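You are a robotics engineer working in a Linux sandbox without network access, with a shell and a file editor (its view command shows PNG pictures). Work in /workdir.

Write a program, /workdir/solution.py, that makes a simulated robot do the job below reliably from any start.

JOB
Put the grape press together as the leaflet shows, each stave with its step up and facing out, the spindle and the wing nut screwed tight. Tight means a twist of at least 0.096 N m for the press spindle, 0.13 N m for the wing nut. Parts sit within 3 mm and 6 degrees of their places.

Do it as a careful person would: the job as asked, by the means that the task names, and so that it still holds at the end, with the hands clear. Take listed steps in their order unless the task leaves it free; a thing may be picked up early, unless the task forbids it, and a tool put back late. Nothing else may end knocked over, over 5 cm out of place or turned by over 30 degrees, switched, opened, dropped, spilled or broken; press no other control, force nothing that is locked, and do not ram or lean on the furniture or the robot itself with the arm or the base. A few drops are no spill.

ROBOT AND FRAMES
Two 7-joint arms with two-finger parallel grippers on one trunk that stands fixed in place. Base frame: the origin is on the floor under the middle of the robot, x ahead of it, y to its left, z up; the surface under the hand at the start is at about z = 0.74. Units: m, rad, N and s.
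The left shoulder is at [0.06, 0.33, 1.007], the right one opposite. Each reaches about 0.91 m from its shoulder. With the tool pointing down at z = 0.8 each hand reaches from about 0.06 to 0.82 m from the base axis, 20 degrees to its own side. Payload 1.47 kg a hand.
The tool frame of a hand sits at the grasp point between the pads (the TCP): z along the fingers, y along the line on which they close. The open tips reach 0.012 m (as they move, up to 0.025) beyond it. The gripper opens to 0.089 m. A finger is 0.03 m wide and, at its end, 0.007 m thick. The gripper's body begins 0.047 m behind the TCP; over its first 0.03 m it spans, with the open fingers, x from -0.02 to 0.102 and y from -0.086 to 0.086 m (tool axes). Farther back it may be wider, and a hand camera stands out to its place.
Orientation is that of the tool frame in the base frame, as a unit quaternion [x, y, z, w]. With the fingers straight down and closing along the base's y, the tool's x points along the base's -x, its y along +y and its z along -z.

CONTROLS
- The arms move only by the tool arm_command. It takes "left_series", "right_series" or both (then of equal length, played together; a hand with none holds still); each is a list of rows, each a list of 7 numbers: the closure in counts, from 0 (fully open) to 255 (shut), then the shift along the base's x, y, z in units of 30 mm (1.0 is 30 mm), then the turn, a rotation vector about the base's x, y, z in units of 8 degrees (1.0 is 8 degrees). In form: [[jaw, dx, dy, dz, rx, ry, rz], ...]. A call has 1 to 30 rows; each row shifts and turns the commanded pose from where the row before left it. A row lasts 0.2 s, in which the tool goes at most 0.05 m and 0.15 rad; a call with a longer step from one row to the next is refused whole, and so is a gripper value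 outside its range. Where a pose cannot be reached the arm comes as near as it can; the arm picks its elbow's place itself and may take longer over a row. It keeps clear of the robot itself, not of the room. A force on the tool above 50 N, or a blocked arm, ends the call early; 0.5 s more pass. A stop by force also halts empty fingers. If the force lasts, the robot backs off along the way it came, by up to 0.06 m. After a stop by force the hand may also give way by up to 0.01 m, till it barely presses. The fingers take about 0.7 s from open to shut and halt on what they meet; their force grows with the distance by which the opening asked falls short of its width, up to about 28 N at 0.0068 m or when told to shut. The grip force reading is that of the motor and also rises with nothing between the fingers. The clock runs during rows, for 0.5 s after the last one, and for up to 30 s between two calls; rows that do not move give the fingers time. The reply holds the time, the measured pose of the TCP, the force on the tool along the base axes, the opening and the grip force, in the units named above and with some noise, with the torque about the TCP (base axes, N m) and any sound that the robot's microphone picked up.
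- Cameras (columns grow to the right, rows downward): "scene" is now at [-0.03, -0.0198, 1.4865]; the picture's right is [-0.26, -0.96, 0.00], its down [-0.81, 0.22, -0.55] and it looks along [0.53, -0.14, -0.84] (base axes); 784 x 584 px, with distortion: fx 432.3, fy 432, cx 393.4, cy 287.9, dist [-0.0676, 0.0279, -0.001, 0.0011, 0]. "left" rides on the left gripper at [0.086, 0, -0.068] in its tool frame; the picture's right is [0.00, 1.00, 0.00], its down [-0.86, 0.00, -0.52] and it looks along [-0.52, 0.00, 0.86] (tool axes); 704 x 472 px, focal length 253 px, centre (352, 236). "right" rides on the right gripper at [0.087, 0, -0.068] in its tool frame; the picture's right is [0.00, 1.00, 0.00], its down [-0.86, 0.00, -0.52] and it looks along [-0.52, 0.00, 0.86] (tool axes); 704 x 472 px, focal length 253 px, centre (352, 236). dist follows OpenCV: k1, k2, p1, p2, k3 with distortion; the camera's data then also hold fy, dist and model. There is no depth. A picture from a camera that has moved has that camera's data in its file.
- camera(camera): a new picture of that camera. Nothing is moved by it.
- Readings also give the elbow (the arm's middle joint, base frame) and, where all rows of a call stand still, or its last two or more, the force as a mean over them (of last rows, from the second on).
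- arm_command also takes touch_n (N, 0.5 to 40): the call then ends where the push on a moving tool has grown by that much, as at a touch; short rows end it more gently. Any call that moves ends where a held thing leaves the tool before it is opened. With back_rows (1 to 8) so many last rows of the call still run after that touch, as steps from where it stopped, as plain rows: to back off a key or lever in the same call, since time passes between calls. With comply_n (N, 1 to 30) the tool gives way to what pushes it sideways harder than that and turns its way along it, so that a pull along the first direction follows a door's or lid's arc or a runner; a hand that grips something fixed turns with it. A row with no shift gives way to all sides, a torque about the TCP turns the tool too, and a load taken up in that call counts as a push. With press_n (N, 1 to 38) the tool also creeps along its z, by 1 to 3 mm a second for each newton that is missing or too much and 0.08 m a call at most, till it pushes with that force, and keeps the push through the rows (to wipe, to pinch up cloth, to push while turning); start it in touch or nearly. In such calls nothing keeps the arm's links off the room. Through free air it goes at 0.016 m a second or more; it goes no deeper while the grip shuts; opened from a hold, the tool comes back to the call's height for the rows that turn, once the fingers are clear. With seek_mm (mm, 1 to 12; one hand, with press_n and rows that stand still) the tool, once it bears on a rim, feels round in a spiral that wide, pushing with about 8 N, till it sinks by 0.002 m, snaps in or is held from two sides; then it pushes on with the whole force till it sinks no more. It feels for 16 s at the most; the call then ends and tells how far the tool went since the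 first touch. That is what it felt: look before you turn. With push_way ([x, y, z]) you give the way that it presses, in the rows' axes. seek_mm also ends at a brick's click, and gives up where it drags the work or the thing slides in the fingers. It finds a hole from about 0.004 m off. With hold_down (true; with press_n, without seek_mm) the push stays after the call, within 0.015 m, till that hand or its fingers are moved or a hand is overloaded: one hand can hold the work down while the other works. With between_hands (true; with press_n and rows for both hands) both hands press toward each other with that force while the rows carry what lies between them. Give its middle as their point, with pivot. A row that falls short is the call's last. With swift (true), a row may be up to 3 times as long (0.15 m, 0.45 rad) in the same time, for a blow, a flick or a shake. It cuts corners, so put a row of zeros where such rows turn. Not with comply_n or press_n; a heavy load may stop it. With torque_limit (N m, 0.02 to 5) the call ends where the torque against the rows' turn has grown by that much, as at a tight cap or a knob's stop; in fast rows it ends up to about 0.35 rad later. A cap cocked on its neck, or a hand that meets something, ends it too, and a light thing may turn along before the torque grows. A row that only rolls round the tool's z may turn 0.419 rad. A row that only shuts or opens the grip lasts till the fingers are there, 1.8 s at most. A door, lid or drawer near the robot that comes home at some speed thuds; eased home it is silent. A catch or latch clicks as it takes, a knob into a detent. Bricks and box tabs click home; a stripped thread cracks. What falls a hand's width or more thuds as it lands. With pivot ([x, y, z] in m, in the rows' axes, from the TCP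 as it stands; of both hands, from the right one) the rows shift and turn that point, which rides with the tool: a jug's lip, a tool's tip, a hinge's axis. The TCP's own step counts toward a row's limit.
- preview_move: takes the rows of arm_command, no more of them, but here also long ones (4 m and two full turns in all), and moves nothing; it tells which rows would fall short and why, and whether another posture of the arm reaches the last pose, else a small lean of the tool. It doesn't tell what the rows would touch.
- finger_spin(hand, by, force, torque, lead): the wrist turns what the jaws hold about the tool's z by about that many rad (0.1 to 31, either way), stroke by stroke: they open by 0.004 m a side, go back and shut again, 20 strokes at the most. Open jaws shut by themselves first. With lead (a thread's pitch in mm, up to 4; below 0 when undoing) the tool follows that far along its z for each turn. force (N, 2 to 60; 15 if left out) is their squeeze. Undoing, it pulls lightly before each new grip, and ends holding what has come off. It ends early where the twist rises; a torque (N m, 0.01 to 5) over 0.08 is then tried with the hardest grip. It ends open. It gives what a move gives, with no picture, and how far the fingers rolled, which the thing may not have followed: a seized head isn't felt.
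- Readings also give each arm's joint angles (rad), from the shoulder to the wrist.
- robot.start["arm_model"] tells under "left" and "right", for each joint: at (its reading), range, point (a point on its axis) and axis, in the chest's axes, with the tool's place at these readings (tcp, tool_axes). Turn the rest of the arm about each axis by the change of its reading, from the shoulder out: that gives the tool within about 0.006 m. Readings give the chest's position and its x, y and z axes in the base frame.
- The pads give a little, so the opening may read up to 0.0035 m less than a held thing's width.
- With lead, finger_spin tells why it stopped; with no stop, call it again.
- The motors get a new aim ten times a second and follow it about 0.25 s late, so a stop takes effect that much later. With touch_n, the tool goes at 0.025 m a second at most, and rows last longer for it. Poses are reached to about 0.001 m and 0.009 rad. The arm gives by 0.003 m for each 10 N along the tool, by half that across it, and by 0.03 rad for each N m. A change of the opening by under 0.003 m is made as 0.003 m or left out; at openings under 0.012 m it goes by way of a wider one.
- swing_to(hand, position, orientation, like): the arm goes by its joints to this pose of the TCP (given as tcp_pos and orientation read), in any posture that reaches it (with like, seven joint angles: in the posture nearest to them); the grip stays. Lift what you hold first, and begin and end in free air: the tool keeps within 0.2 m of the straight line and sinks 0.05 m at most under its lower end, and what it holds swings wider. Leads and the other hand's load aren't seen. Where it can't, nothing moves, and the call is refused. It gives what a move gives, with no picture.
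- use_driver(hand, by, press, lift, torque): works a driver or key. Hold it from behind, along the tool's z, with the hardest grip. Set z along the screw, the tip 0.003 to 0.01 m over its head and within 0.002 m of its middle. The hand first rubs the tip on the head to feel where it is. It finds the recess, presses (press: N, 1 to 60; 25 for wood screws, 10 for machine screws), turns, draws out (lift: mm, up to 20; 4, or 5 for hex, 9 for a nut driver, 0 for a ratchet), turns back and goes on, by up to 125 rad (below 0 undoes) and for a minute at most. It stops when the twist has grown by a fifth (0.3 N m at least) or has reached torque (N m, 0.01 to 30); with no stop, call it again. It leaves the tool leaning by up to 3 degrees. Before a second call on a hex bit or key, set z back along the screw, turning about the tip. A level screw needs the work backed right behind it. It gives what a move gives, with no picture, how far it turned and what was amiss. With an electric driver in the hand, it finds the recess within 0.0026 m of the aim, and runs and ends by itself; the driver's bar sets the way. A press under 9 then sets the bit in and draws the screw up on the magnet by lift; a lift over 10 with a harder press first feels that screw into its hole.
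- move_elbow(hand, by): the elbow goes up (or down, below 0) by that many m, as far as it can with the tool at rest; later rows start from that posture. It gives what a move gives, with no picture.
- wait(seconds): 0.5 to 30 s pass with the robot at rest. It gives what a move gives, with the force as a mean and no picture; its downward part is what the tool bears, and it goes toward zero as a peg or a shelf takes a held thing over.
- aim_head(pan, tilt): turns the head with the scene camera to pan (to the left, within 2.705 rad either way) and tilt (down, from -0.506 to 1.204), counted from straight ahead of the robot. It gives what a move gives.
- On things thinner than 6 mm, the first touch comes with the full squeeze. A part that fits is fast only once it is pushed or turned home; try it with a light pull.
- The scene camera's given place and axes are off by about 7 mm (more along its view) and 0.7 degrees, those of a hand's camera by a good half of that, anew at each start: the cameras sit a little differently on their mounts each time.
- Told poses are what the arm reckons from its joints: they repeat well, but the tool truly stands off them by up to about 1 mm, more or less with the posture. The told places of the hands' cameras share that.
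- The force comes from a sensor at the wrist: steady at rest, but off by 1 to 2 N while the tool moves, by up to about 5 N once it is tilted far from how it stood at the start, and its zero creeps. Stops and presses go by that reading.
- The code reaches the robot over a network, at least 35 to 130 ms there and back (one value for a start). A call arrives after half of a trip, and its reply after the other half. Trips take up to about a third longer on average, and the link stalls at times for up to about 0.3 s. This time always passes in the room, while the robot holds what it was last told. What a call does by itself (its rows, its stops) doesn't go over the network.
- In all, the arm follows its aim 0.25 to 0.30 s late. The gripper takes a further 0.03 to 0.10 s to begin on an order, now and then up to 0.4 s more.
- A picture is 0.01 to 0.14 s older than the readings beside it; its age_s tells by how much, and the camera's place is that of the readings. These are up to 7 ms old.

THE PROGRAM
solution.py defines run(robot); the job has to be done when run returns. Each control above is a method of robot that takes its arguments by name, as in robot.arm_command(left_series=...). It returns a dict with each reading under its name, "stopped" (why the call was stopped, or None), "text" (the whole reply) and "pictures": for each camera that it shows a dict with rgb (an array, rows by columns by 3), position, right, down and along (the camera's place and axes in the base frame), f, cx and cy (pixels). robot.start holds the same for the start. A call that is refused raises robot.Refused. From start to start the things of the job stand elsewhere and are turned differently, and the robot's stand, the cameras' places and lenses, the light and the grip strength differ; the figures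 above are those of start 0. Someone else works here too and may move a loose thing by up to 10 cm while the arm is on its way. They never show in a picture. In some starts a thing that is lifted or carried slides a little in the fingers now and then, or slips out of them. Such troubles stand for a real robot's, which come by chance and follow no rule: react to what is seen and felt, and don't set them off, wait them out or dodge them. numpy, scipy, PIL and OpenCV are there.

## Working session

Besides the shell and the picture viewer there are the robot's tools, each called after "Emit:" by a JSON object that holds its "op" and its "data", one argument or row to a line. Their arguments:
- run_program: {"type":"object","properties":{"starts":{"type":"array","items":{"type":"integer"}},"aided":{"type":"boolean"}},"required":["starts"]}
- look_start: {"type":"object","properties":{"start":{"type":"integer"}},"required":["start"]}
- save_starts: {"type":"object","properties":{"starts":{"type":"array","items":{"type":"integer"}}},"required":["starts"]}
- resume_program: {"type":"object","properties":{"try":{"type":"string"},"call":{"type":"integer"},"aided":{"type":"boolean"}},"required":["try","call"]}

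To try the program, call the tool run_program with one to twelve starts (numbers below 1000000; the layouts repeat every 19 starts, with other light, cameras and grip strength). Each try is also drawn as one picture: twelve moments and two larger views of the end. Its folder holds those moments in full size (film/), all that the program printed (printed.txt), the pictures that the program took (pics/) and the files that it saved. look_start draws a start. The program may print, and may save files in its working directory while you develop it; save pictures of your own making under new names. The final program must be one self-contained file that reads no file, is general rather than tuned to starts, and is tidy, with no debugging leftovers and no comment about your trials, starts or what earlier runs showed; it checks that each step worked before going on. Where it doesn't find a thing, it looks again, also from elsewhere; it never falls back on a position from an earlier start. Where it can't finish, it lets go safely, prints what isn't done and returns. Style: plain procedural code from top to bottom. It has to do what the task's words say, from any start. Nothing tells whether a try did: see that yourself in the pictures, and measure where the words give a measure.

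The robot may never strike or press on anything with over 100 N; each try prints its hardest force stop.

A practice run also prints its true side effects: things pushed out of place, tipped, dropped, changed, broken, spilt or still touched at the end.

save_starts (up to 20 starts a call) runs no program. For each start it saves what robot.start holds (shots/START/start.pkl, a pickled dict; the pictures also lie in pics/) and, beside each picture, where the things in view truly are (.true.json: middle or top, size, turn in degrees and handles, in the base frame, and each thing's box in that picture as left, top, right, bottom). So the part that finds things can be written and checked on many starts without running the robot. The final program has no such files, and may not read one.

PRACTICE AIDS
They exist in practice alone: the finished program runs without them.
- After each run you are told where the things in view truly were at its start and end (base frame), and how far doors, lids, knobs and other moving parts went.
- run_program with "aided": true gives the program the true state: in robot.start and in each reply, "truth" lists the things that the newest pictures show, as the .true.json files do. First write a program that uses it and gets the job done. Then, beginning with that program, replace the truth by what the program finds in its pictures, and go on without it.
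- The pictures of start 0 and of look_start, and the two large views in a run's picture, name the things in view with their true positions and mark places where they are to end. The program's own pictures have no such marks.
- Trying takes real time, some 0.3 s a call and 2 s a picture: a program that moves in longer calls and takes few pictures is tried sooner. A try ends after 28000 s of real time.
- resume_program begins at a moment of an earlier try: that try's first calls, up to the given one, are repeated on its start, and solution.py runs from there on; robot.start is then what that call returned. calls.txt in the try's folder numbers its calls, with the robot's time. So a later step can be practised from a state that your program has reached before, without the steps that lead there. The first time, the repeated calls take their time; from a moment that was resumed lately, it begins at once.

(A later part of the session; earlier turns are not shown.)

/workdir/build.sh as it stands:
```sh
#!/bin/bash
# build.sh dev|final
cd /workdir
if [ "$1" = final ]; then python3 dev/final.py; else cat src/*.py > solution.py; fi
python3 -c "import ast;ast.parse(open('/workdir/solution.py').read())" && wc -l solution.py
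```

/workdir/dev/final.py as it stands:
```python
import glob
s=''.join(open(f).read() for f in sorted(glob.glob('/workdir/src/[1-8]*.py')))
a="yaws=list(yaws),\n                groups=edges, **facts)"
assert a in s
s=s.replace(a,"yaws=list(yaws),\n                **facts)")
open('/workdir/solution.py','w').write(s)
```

```bash
cd /workdir; cat src/60_handle.py src/70_job.py src/99_hook.py
```

```text
# ---------------------------------------------------------------- handling a part

def hand_points(width):
    """Points on the outside of the hand at this opening, in the tool frame."""
    half, tip = width / 2, tip_depth(width)
    layers = [(-0.015, 0.015, half + 0.008, tip), (-0.018, 0.018, half + 0.02, tip - 0.025),
              (-0.04, 0.04, half + 0.045, -0.047), (0, 0.105, 0.03, -0.047)]
    return np.vstack([outline(rectangle(x0, x1, -y, y), z)[::4, :3] for x0, x1, y, z in layers])


def grip_pose(part, grip):
    """The pose of the tool in the part's frame."""
    return grip @ pose_of((0, 0, -tip_depth(part["width"])))


def ease(hand, pose, turn=0.0):
    """How easy a tool pose is: the arm short but not folded, the wrist at this turn, the camera over the table."""
    if not (reaches(hand, pose) and reaches(hand, shifted(pose, z=0.025))):
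        return -np.inf
    camera = carry(pose, (0.1, 0, -0.05))
    return -(np.linalg.norm(outward(hand, pose)) + 2 * max(0, 0.25 - stretch(hand, pose))
             + abs(wrist_turn(hand, pose) - turn) / 2000 + np.linalg.norm(camera[:2] - [0.3, state["press"][1, 3]]) / 2)


def best_seat(hand, held, seats, turn=0.0):
    """Of these equally good seats in the press, the easiest for a part that lies so in the tool frame."""
    return max(((ease(hand, state["press"] @ seat @ inverse(held), turn), seat) for seat in seats),
               key=lambda choice: choice[0])


def choose_grip(thing, part, pose, seats, hands=HANDS):
    """The hand and the grip with which the part at this pose is best taken to one of the seats."""
    points, best = hand_points(part["width"] + 0.016), (-np.inf, None, None)
    for hand in hands:
        for grip in (grip_pose(part, grip) for grip in part["grips"]):
            worth = ease(hand, pose @ grip)
            if worth > -np.inf:
                worth += 20 * min(0.02, gaps(carry(pose @ grip, points), but=thing).min())
                worth += best_seat(hand, inverse(grip), seats)[0]
            best = max(best, (worth, hand, grip), key=lambda choice: choice[0])
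    return best[1:]


def sight(hand, thing, goal, opening):
    """Looks at a thing from over its grip and notes its exact pose. Gives the view, or None if it isn't there."""
    travel(hand, shifted(goal, z=0.075))
    set_jaws(hand, opening)
    view = look(hand)
    pose, seen = refit(view, thing["part"], levelled(hand, thing["pose"]), 0.006, solids_about(but=thing))
    if seen > 0.45:
        thing["pose"] = pose
        return view
    sightings = scan(view, thing["part"], thing["pose"], 0.13, but=thing)
    if sightings:
        thing["pose"] = sightings[0][1]
    else:
        forget(thing)
    return None


def grasp(hand, part, pose, grip, depth=0.0):
    """Goes down round the part at this pose, shuts the jaws and lifts it, out of a hole of that depth."""
    goal = pose @ grip
    if not (move(hand, shifted(goal, z=0.04), step=0.015) and move(hand, shifted(goal, z=0.01), step=0.005, touch_n=4)
            and move(hand, goal, step=0.003, touch_n=4)):
        raise Trouble(f"the fingers struck something at the {part['name']}")
    error = inverse(tool(hand)) @ goal
    set_jaws(hand, 0)
    if abs(reading(hand, "grip_width") - part["width"]) > min(0.004, part["width"] / 2):
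        raise Trouble(f"the {part['name']} isn't between the fingers")
    held = nudge([error[0, 3], 0, error[2, 3], 0, error[0, 2], 0]) @ inverse(grip)
    state[hand]["load"] = dict(part=part, held=held, home=pose, depth=depth)
    if not rise(hand, depth + 0.02, step=0.008):
        raise Trouble(f"the {part['name']} is stuck")


def let_go(hand):
    state[hand]["load"] = None
    set_jaws(hand, min(FULL_OPENING, reading(hand, "grip_width") + 0.01))
    rise(hand, 0.025, step=0.01)


def fetch(sought, seats, part=None, at=np.eye(4), depth=0.0):
    """Finds a loose thing and picks it up, or the part that stands at a place in it. Gives the hand and the thing."""
    part = part or sought
    for _ in range(6):
        thing = find(sought)
        hand, grip = choose_grip(thing, part, thing["pose"] @ at, seats)
        if hand is None:
            forget(thing)
            raise Trouble(f"the {part['name']} lies out of reach")
        if sight(hand, thing, thing["pose"] @ at @ grip, part["width"] + 0.02):
            grasp(hand, part, thing["pose"] @ at, grip, depth)
            return hand, thing
    raise Trouble(f"the {part['name']} wasn't seen clearly")


def see_load(view):
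    """Notes how far the held part has slid and sagged in the fingers."""
    load = state[view["hand"]]["load"]
    tips = view["tool"] @ pose_of((0, 0, tip_depth(load["part"]["width"])))
    lie = inverse(tips) @ view["tool"] @ load["held"]
    held = joined("load", [(load["part"], lie)])
    slack, sags = (SAGGING, (0, 2)) if abs(lie[1, 3]) > 0.03 else (PINCHED, (0,))
    starts = [tips @ pose_of((x, 0, z), roll=sag * np.sign(lie[1, 3]))
              for x in np.arange(-2, 3) * 0.0025 for z in np.arange(7) * 0.0025 for sag in sags]
    pose, seen = max((fit([view], held, start, slack) for start in starts),
                     key=lambda found: found[1] - 10 * np.linalg.norm((found[0] - tips)[:3, 3]))
    if seen > 0.55:
        load["held"] = inverse(view["tool"]) @ pose @ lie


def load_solids(view):
    load = state[view["hand"]]["load"]
    return moved_solids(view["tool"] @ load["held"], load["part"]["solids"]) if load else []


def see_press(view, solids=()):
    """Notes where the press stands, as this arm reckons it in its present posture."""
    arm, press, solids = state[view["hand"]], joined("press", state["built"]), [*load_solids(view), *solids]
    slack = [*LYING[:5], 0.003 if len(state["built"]) > 2 else 1e-5]
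    for span, turns in ((0.003, [0]), (0.11, range(-14, 15, 2))):
        start = best_near(view, press, levelled(view["hand"], arm["press"]), span, turns=turns, solids=solids)
        pose, seen = fit([view], press, start, slack, solids)
        if seen > 0.48:
            shift = apart(pose, state["press"])
            state["press"] = arm["press"] = pose
            if shift > 0.01:
                raise Trouble("the press has been moved")
            return
    raise Trouble("the press isn't seen")


def goal_for(hand, seat):
    """The tool's pose for the held part to be in this seat."""
    return state["press"] @ seat @ inverse(state[hand]["load"]["held"])


def bring(hand, seat, entry):
    """Carries the held part over its seat and looks."""
    travel(hand, shifted(goal_for(hand, seat), z=entry + 0.03))
    view = look(hand)
    if state[hand]["load"]["part"] is not SPINDLE:
        see_load(view)
    see_press(view)


def touch_down(hand, goal):
    """Lowers the held part till it bears, which is due at the goal, and notes how far it has slid in the fingers."""
    if not move(hand, shifted(goal, z=-0.006), step=0.002, touch_n=4):
        load = state[hand]["load"]
        load["held"] = load["held"] @ pose_of((0, 0, goal[2, 3] - tool(hand)[2, 3]))
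    rise(hand, 0.008, step=0.004)


def slide_home(hand, level, doubt):
    """Lowers the held part till the tool is at about this level, more firmly where the part sticks."""
    for force in (7, 10, 15, 20):
        sink(hand, level - 0.002, step=0.0015, touch_n=force)
        if tool(hand)[2, 3] < level + doubt:
            return


def set_in(hand, goal, entry, play, doubt=0.003):
    """Lowers the held part to the goal. Where it stops at the entry, that high over it, tries places round about."""
    foot, tried = state[hand]["load"]["held"][:3, 3], []
    offsets = grid(np.zeros(3), 4 * play, play / 3)
    oddness = np.linalg.norm(offsets / [1.5, 1, 1], axis=1) / play
    move(hand, shifted(goal, z=entry + 0.008), step=0.003, touch_n=3)
    for offset in offsets[oddness.argsort()[:(oddness < 3.2).sum()]]:
        wanted = carry(goal, foot + offset)[:2]
        if any(np.linalg.norm(wanted - place) < play for place in tried):
            continue
        if tried:
            rise(hand, 0.006, step=0.004)
        move(hand, shifted(state[hand]["aim"], *(wanted - carry(tool(hand), foot)[:2])), step=0.003)
        sink(hand, goal[2, 3] + max(entry - 0.008, -0.002), step=0.001, touch_n=4)
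        if not entry or tool(hand)[2, 3] < goal[2, 3] + entry - 1.6 * doubt:
            slide_home(hand, goal[2, 3], doubt)
            return
        tried.append(carry(tool(hand), foot)[:2])
    raise Trouble(f"the {state[hand]['load']['part']['name']} doesn't go in")


def confirm(hand, part, seat):
    """Checks in a picture, if need be from other sides, that the part sits in its seat, and notes it as built in."""
    move(hand, eased(hand, shifted(state[hand]["aim"], z=0.05)))
    for turn in (None, 70, -70):
        view = look_over(hand, state["press"] @ seat, turn) if turn else look(hand)
        see_press(view, moved_solids(state["press"] @ seat, part["solids"]))
        pose = stands_at(view, part, state["press"] @ seat, 0.48)
        if pose is not None and apart(pose, state["press"] @ seat) < 0.005:
            state["built"].append((part, inverse(state["press"]) @ pose))
            state[hand]["due"] = None
            return
    raise Trouble(f"the {part['name']} isn't seen in its seat")


def built_in(part, seat):
    return any(other is part and np.linalg.norm((pose - seat)[:3, 3]) < 0.01 for other, pose in state["built"])


def seats_at(height, turns=ROUND):
    return [pose_of((0, 0, height), turn) for turn in turns]


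def put_on(part, seats, entry, play, short=0.0):
    """Puts a part into its seat. The hand can't follow it the last short way, on which it drifts toward the hand."""
    if built_in(part, seats[0]):
        return
    hand, thing = fetch(part, seats)
    seat = best_seat(hand, state[hand]["load"]["held"], seats)[1]
    state[hand]["due"] = part, seat
    bring(hand, seat, entry)
    drift = pose_of((0, short * state[hand]["load"]["held"][1, 3], 0))
    set_in(hand, shifted(goal_for(hand, seat) @ drift, z=short), entry - short, play)
    forget(thing)
    let_go(hand)
    confirm(hand, part, seat)


def put_down(hand, pose, depth):
    goal = pose @ inverse(state[hand]["load"]["held"])
    travel(hand, shifted(goal, z=depth + 0.03))
    set_in(hand, goal, depth, 0.0012)


def clear_place(hand):
    """The place on the table, on the hand's side of the press, that is farthest from everything."""
    side = 1 if hand == "left" else -1
    places = grid(levelled(hand, state["press"])[:3, 3] + [-0.04, side * 0.25, 0], 0.08, 0.02)
    return pose_of(places[gaps(places).argmax()], yaw_of(state[hand]["load"]["home"]))


def free_hand(hand):
    """Puts what the hand holds back, or else aside, and opens it. A part that has left it may be in its seat."""
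    load, due = state[hand]["load"], state[hand]["due"]
    near = due and apart(tool(hand), state["press"]) < 0.13
    state[hand]["due"] = None
    if load and attempt(put_down, hand, load["home"], load["depth"]) and state[hand]["load"]:
        put_down(hand, clear_place(hand), 0)
    if state[hand]["jaw"] == 255:
        let_go(hand)
    if near and not load:
        confirm(hand, *due)

# ---------------------------------------------------------------- the staves

def pocket(angle):
    """The seat of the stave at this angle from the back of the press."""
    hoop = next(seat for part, seat in state["built"] if part is POCKET_HOOP)
    return pose_of(hoop[:3, 3], wrap(yaw_of(hoop), 180) + angle) @ pose_of((0.074, 0, 0))


def filled(angle):
    return built_in(STAVE, pocket(angle))


def stave_ways(sources, angle):
    """The hands and grips that take a stave from one of the sources to this pocket, easiest first."""
    ways = [(ease(hand, pose @ grip) + ease(hand, state["press"] @ pocket(angle) @ grip), hand, source, grip)
            for hand in HANDS for source, pose in sources for grip in (grip_pose(STAVE, g) for g in STAVE["grips"])]
    return [way[1:] for way in sorted(ways, key=lambda way: tilt_of(way[3]) - way[0]) if way[0] > -np.inf]


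def stand_stave(hand, angle):
    state[hand]["due"] = STAVE, pocket(angle)
    rim = pocket(angle) @ pose_of((0.005, 0, 0.022))
    travel(hand, shifted(goal_for(hand, rim), z=0.032))
    see_press(look(hand))
    touch_down(hand, goal_for(hand, rim))
    set_in(hand, goal_for(hand, pocket(angle)), 0.022, 0.0012)
    let_go(hand)


def empty_slot(rack, slot):
    state["slots"].remove(slot)
    rack["part"] = state["rack"] = rack_with(state["slots"])


def stave_from_rack(angle):
    """Takes a stave from the rack to this pocket. Tells whether a hand can do that."""
    rack = find(state["rack"])
    for hand, slot, grip in stave_ways([(slot, rack["pose"] @ SLOTS[slot]) for slot in state["slots"]], angle):
        view = sight(hand, rack, rack["pose"] @ SLOTS[slot] @ grip, 0.026)
        if not view:
            raise Trouble("the rack isn't where it was")
        if stands_at(view, STAVE, rack["pose"] @ SLOTS[slot], 0.35) is None:
            empty_slot(rack, slot)
            raise Trouble("a stave is missing from the rack")
        grasp(hand, STAVE, rack["pose"] @ SLOTS[slot], grip, 0.0204)
        stand_stave(hand, angle)
        empty_slot(rack, slot)
        confirm(hand, STAVE, pocket(angle))
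        return True
    return False


def stave_from_pocket(source, angle):
    for hand, _, grip in stave_ways([(source, state["press"] @ pocket(source))], angle):
        travel(hand, shifted(state["press"] @ pocket(source) @ grip, z=0.075))
        set_jaws(hand, 0.026)
        see_press(look(hand))
        grasp(hand, STAVE, state["press"] @ pocket(source), grip, 0.022)
        stand_stave(hand, angle)
        state["built"] = [(part, seat) for part, seat in state["built"] if apart(seat, pocket(source)) > 0.01]
        confirm(hand, STAVE, pocket(angle))
        return True
    return False


def fill_pocket(angle, spare):
    """Stands a stave in a pocket. Where no hand can serve it from the rack, the stave goes by way of the spare one."""
    if not (filled(angle) or stave_from_rack(angle)
            or (filled(spare) or stave_from_rack(spare)) and stave_from_pocket(spare, angle)):
        raise Trouble("no stave can be brought to its pocket")


# ---------------------------------------------------------------- the threads

PITCH = 0.002


def turn(hand, angle, **options):
    """Turns the tool clockwise about the upright, following the thread."""
    count = int(np.ceil(abs(angle) / 15))
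    return play(hand, [np.array([0, 0, -PITCH * angle / 360, 0, 0, -np.radians(angle)]) / count] * count, **options)


def stroke(hand, limit):
    """Screws by half a turn, the last of it in small steps. Tells whether the twist has reached the limit."""
    end, twists = yaw_of(state[hand]["aim"]) - 180, [-1.0, -1.0, -1.0]
    turn(hand, 180, torque_limit=0.08)
    while np.mean(sorted(twists)[-3:]) < limit:
        rest = wrap(yaw_of(state[hand]["aim"]) - end - 90) + 90
        if rest < 0.5:
            return False
        turn(hand, min(rest, 4))
        twists.append(reading(hand, "ft_torque")[2])
    return True


def screw_down(hand, way, tight, opening):
    """Screws the held part down by about that way, till the twist is tight. The jaws open so wide to turn back."""
    part, idle = state[hand]["load"]["part"], []
    for count in range(int(2 * way / PITCH) + 8):
        idle.append(reading(hand, "ft_torque")[2])
        set_jaws(hand, 0)
        if stroke(hand, np.median(idle) + tight):
            if abs(count * PITCH / 2 - way) > 0.004:
                raise Trouble(f"the {part['name']} gets tight at the wrong height")
            return
        if state[hand]["load"]:
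            level = tool(hand)[2, 3]
            sink(hand, level)
            rise(hand, 0.006, step=0.001, touch_n=5)
            if tool(hand)[2, 3] > level + 0.003:
                raise Trouble(f"the thread of the {part['name']} didn't catch")
            sink(hand, level)
            state[hand]["load"] = None
        set_jaws(hand, opening)
        play(hand, [[0, 0, 0, 0, 0, np.pi / 8]] * 8)
    raise Trouble(f"the {part['name']} doesn't get tight")


def screw_in_spindle():
    seats = seats_at(0.056)
    hand, stand = fetch(STAND, seats, SPINDLE, pose_of((0, 0, 0.007)), 0.04)
    seat = best_seat(hand, state[hand]["load"]["held"], seats, turn=120)[1]
    bring(hand, seat, 0.03)
    set_in(hand, goal_for(hand, seat), 0, 0.001)
    screw_down(hand, 0.010, 0.14, 0.03)
    stand["part"] = EMPTY_STAND
    let_go(hand)
    state["built"].append((SPINDLE, pose_of((0, 0, 0.046))))


def screw_on_nut():
    seats = seats_at(0.1795)
    hand, nut = fetch(NUT, seats)
    seat = best_seat(hand, state[hand]["load"]["held"], seats, turn=120)[1]
    bring(hand, seat, 0.0068)
    touch_down(hand, goal_for(hand, seat @ pose_of((0.005, 0, 0.0068))))
    set_in(hand, goal_for(hand, seat), 0.0068, 0.002, doubt=0.0014)
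    screw_down(hand, 0.012, 0.23, FULL_OPENING)
    forget(nut)
    let_go(hand)
    state["built"].append((NUT, pose_of((0, 0, 0.1686))))


# ---------------------------------------------------------------- the job

def get_ready():
    """Finds the base, calibrates both hand cameras on it and looks where the parts lie."""
    state.update(loose=[], built=[], press=find_base())
    if not (calibrate("right") and calibrate("left")):
        raise Trouble("the press base wasn't seen clearly")
    state["built"].append((BASE, np.eye(4)))
    survey([state["rack"], TOP_HOOP, BLOCK, BLOCK], "left")
    survey([POCKET_HOOP, PLATE, DISC, STAND, NUT], "right")


STEPS = [
    ("the search for the parts", get_ready, ()),
    ("the drain disc", put_on, (DISC, seats_at(0.04), 0.016, 0.001)),
    ("the pocket hoop", put_on, (POCKET_HOOP, seats_at(0.04, (0, 180)), 0.0295, 0.0012)),
    *[("the back staves", fill_pocket, (angle, 90)) for angle in (-90, -60, -30, 0, 30, 60, 90)],
    *[("the front staves", fill_pocket, (angle, 120)) for angle in (-120, -150, 180, 150, 120)],
    ("the top hoop", put_on, (TOP_HOOP, seats_at(0.1262), 0.0188, 0.0015, 0.0105)),
    ("the spindle", screw_in_spindle, ()),
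    ("the pressing plate", put_on, (PLATE, seats_at(0.056), 0.1303, 0.002, 0.024)),
    ("the first block", put_on, (BLOCK, seats_at(0.112), 0.0743, 0.002)),
    ("the second block", put_on, (BLOCK, seats_at(0.1403), 0.046, 0.002)),
    ("the wing nut", screw_on_nut, ()),
]


def begin():
    start = state["reading"] = robot.start
    slots = list(range(len(SLOTS)))
    state.update(loose=[], built=[], chest=pose_of(start["chest position"]), slots=slots, rack=rack_with(slots))
    for hand in HANDS:
        model = start["arm_model"][hand]
        state[hand] = dict(model=model, shoulder=carry(state["chest"], model["point"][0]), aim=tool(hand), jaw=0,
                           camera=inverse(tool(hand)) @ told_camera(start["pictures"][hand]), mount=np.zeros(6),
                           table=0.74, load=None, due=None, settled=True)


def run(the_robot):
    global robot
    robot = the_robot
    begin()
    for number, (_, step, arguments) in enumerate(STEPS):
        for _ in range(5):
            fault = attempt(step, *arguments)
            if not fault:
                break
            for hand in HANDS:
                attempt(free_hand, hand)
        else:
            print(f"Not done, because {fault}: {', '.join(dict.fromkeys(name for name, _, _ in STEPS[number:]))}.")
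            break
    for hand in HANDS:
        attempt(travel, hand, PARKS[hand])


# ---------------------------------------------------------------- dev hook
import pickle, time, copy, inspect, traceback
np.set_printoptions(suppress=True, linewidth=200, precision=1)
DEV = dict(calls=0, views=[], snaps={}, poses={})
_print = print
def print(*a):
    _print(*a, file=open('log.txt', 'a'))
    if str(a[0]).startswith(('Not done', 'CRASH', 'END', 'TROUBLE', '##')): _print(*[str(x)[-260:] for x in a])
_ti = Trouble.__init__
def _init(self, m):
    _ti(self, m); print('TROUBLE c%d' % DEV['calls'], m, *([_mm(tool(state['last']))] if 'slipped' in m else []))
Trouble.__init__ = _init
RESUME = None
#RESUME
def _mm(p): return '[%s|%.1f t%.1f]' % (' '.join('%.1f' % v for v in p[:3, 3] * 1000), yaw_of(p), tilt_of(p))
def _who():
    return '/'.join(list(dict.fromkeys(f.function for f in inspect.stack(0)[2:8][::-1] if not f.function.startswith(('_', '<')) and f.function not in ('play', 'call', 'run', 'move', 'f')))[-2:])
_call = call
def call(control, **a):
    try:
        r = _call(control, **a)
    except robot.Refused as e:
        print('REFUSED', control, str(e)[:300]); raise
    DEV['calls'] += 1
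    h = a.get('hand') or ('left' if 'left_series' in a else 'right')
    DEV['poses'][DEV['calls']] = (h, tool(h), r[h + '_wrist_force'], r[h + '_ft_torque'])
    if control != 'wait':
        ex = [l for l in r['text'].split('\n') if not l.startswith(('left_', 'right_', 'chest', 'head', 'time', 'stops so', 'left joints', 'right joints')) and 'mean force' not in l]
        ex = [e.replace("; the commanded pose now lies on the row's line, as far along as the tool got", '').replace('the force on the tool changed by as much as was asked', 'TOUCH') for e in ex]
        print(' c%d %.0f %s %s %s F%s T%s w%.1f %s' % (DEV['calls'], r['time'], h[0], _who(), _mm(tool(h)), r[h + '_wrist_force'], r[h + '_ft_torque'], r[h + '_grip_width'] * 1000, ex or ''))
    return r
_make_view = make_view
def make_view(hand, picture, width):
    v = _make_view(hand, picture, width); DEV['calls'] += 1; v['n'] = DEV['calls']
    DEV['views'].append(dict(hand=hand, n=v['n'], who=_who(), w=width, mount=state[hand]['mount'].copy(), camera=state[hand]['camera'],
        picture={k: (cv2.imencode('.png', np.asarray(x))[1] if k == 'rgb' else x) for k, x in picture.items()}, fits=[],
        things=[(t['part']['name'], t['pose'].copy()) for t in things_about()], slots=list(state.get('slots', []))))
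    v['dev'] = DEV['views'][-1]
    return v
_fit = fit
def fit(views, part, start, *a, **k):
    p, q = _fit(views, part, start, *a, **k)
    if part['name'] == 'load': return p, q
    views[-1]['dev']['fits'].append((part['name'], p.copy(), q, _who()))
    if q > 0.55 or 'scan' not in _who():
        print('   FIT v%d %s %s %s q%.2f moved %s' % (views[-1]['n'], _who(), part['name'], _mm(p), q, _mm(inverse(start) @ p)))
    return p, q
_set_in = set_in
def set_in(hand, goal, *a, **k):
    c = DEV['calls']; name = state[hand]['load']['part']['name']
    try:
        return _set_in(hand, goal, *a, **k)
    finally:
        print('  SET', name, hand, 'calls', DEV['calls'] - c, 'off', (inverse(goal) @ tool(hand))[:3, 3] * 1000 * [1, 1, -1])
_stands_at = stands_at
def stands_at(view, part, pose, least):
    p = _stands_at(view, part, pose, least)
    if p is None: print('## doubt c%d' % DEV['calls'], part['name'], least)
    return p
_touch_down = touch_down
def touch_down(hand, goal):
    held = state[hand]['load']['held']; _touch_down(hand, goal)
    print('  RIM', hand, '%.1f' % ((state[hand]['load']['held'] - held)[2, 3] * 1000))
_see_load = see_load
def see_load(view):
    load = state[view['hand']]['load']; held = load['held']
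    _see_load(view)
    print('  HELD', load['part']['name'], (load['held'] - held)[:3, 3] * 1000, 'tilt %.1f' % tilt_of(inverse(held) @ load['held']))
_run = run
def run(r):
    global begin
    t = time.process_time()
    def logged(i, name, step, args):
        key = '%02d %s %s' % (i, name, args[0] if step is fill_pocket else '')
        def f(*a):
            print('STEP', key, 'call', DEV['calls'], 'cpu %.0f' % (time.process_time() - t))
            DEV['snaps'][(DEV['calls'], i, key)] = pickle.dumps({k: v for k, v in state.items() if k != 'reading'})
            pickle.dump(DEV, open('dev.pkl', 'wb')) if i in (3, 15) else 0
            step(*a)
        return name, f, args
    STEPS[:] = [logged(i, *s) for i, s in enumerate(STEPS)]
    if RESUME:
        import base64, zlib
        DEV['calls'], i, blob = RESUME
        def begin():
            state.update(pickle.loads(zlib.decompress(base64.b64decode(blob)))); state['reading'] = r.start
            for h in HANDS: state[h].setdefault('due', None)
            known = {p['name']: p for p in globals().values() if isinstance(p, dict) and 'sparse' in p}
            known['stave rack'] = state['rack'] = rack_with(state['slots'])
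            for th in state['loose']: th['part'] = known.get(th['part']['name'], th['part'])
            state['built'] = [(known[p['name']], s) for p, s in state['built']]
        STEPS[:] = STEPS[i:]
        if 'experiment' in globals(): STEPS[:] = [('experiment', experiment, ())]
    try:
        _run(r)
    except Exception as e:
        print('TB', traceback.format_exc()); print('CRASH', repr(e))
    print('END calls', DEV['calls'], 'cpu %.0f' % (time.process_time() - t))
    pickle.dump(DEV, open('dev.pkl', 'wb'))
```

```bash
cd /workdir; cp -r src old/src_031; ./build.sh dev
```

```text
1298 solution.py
```

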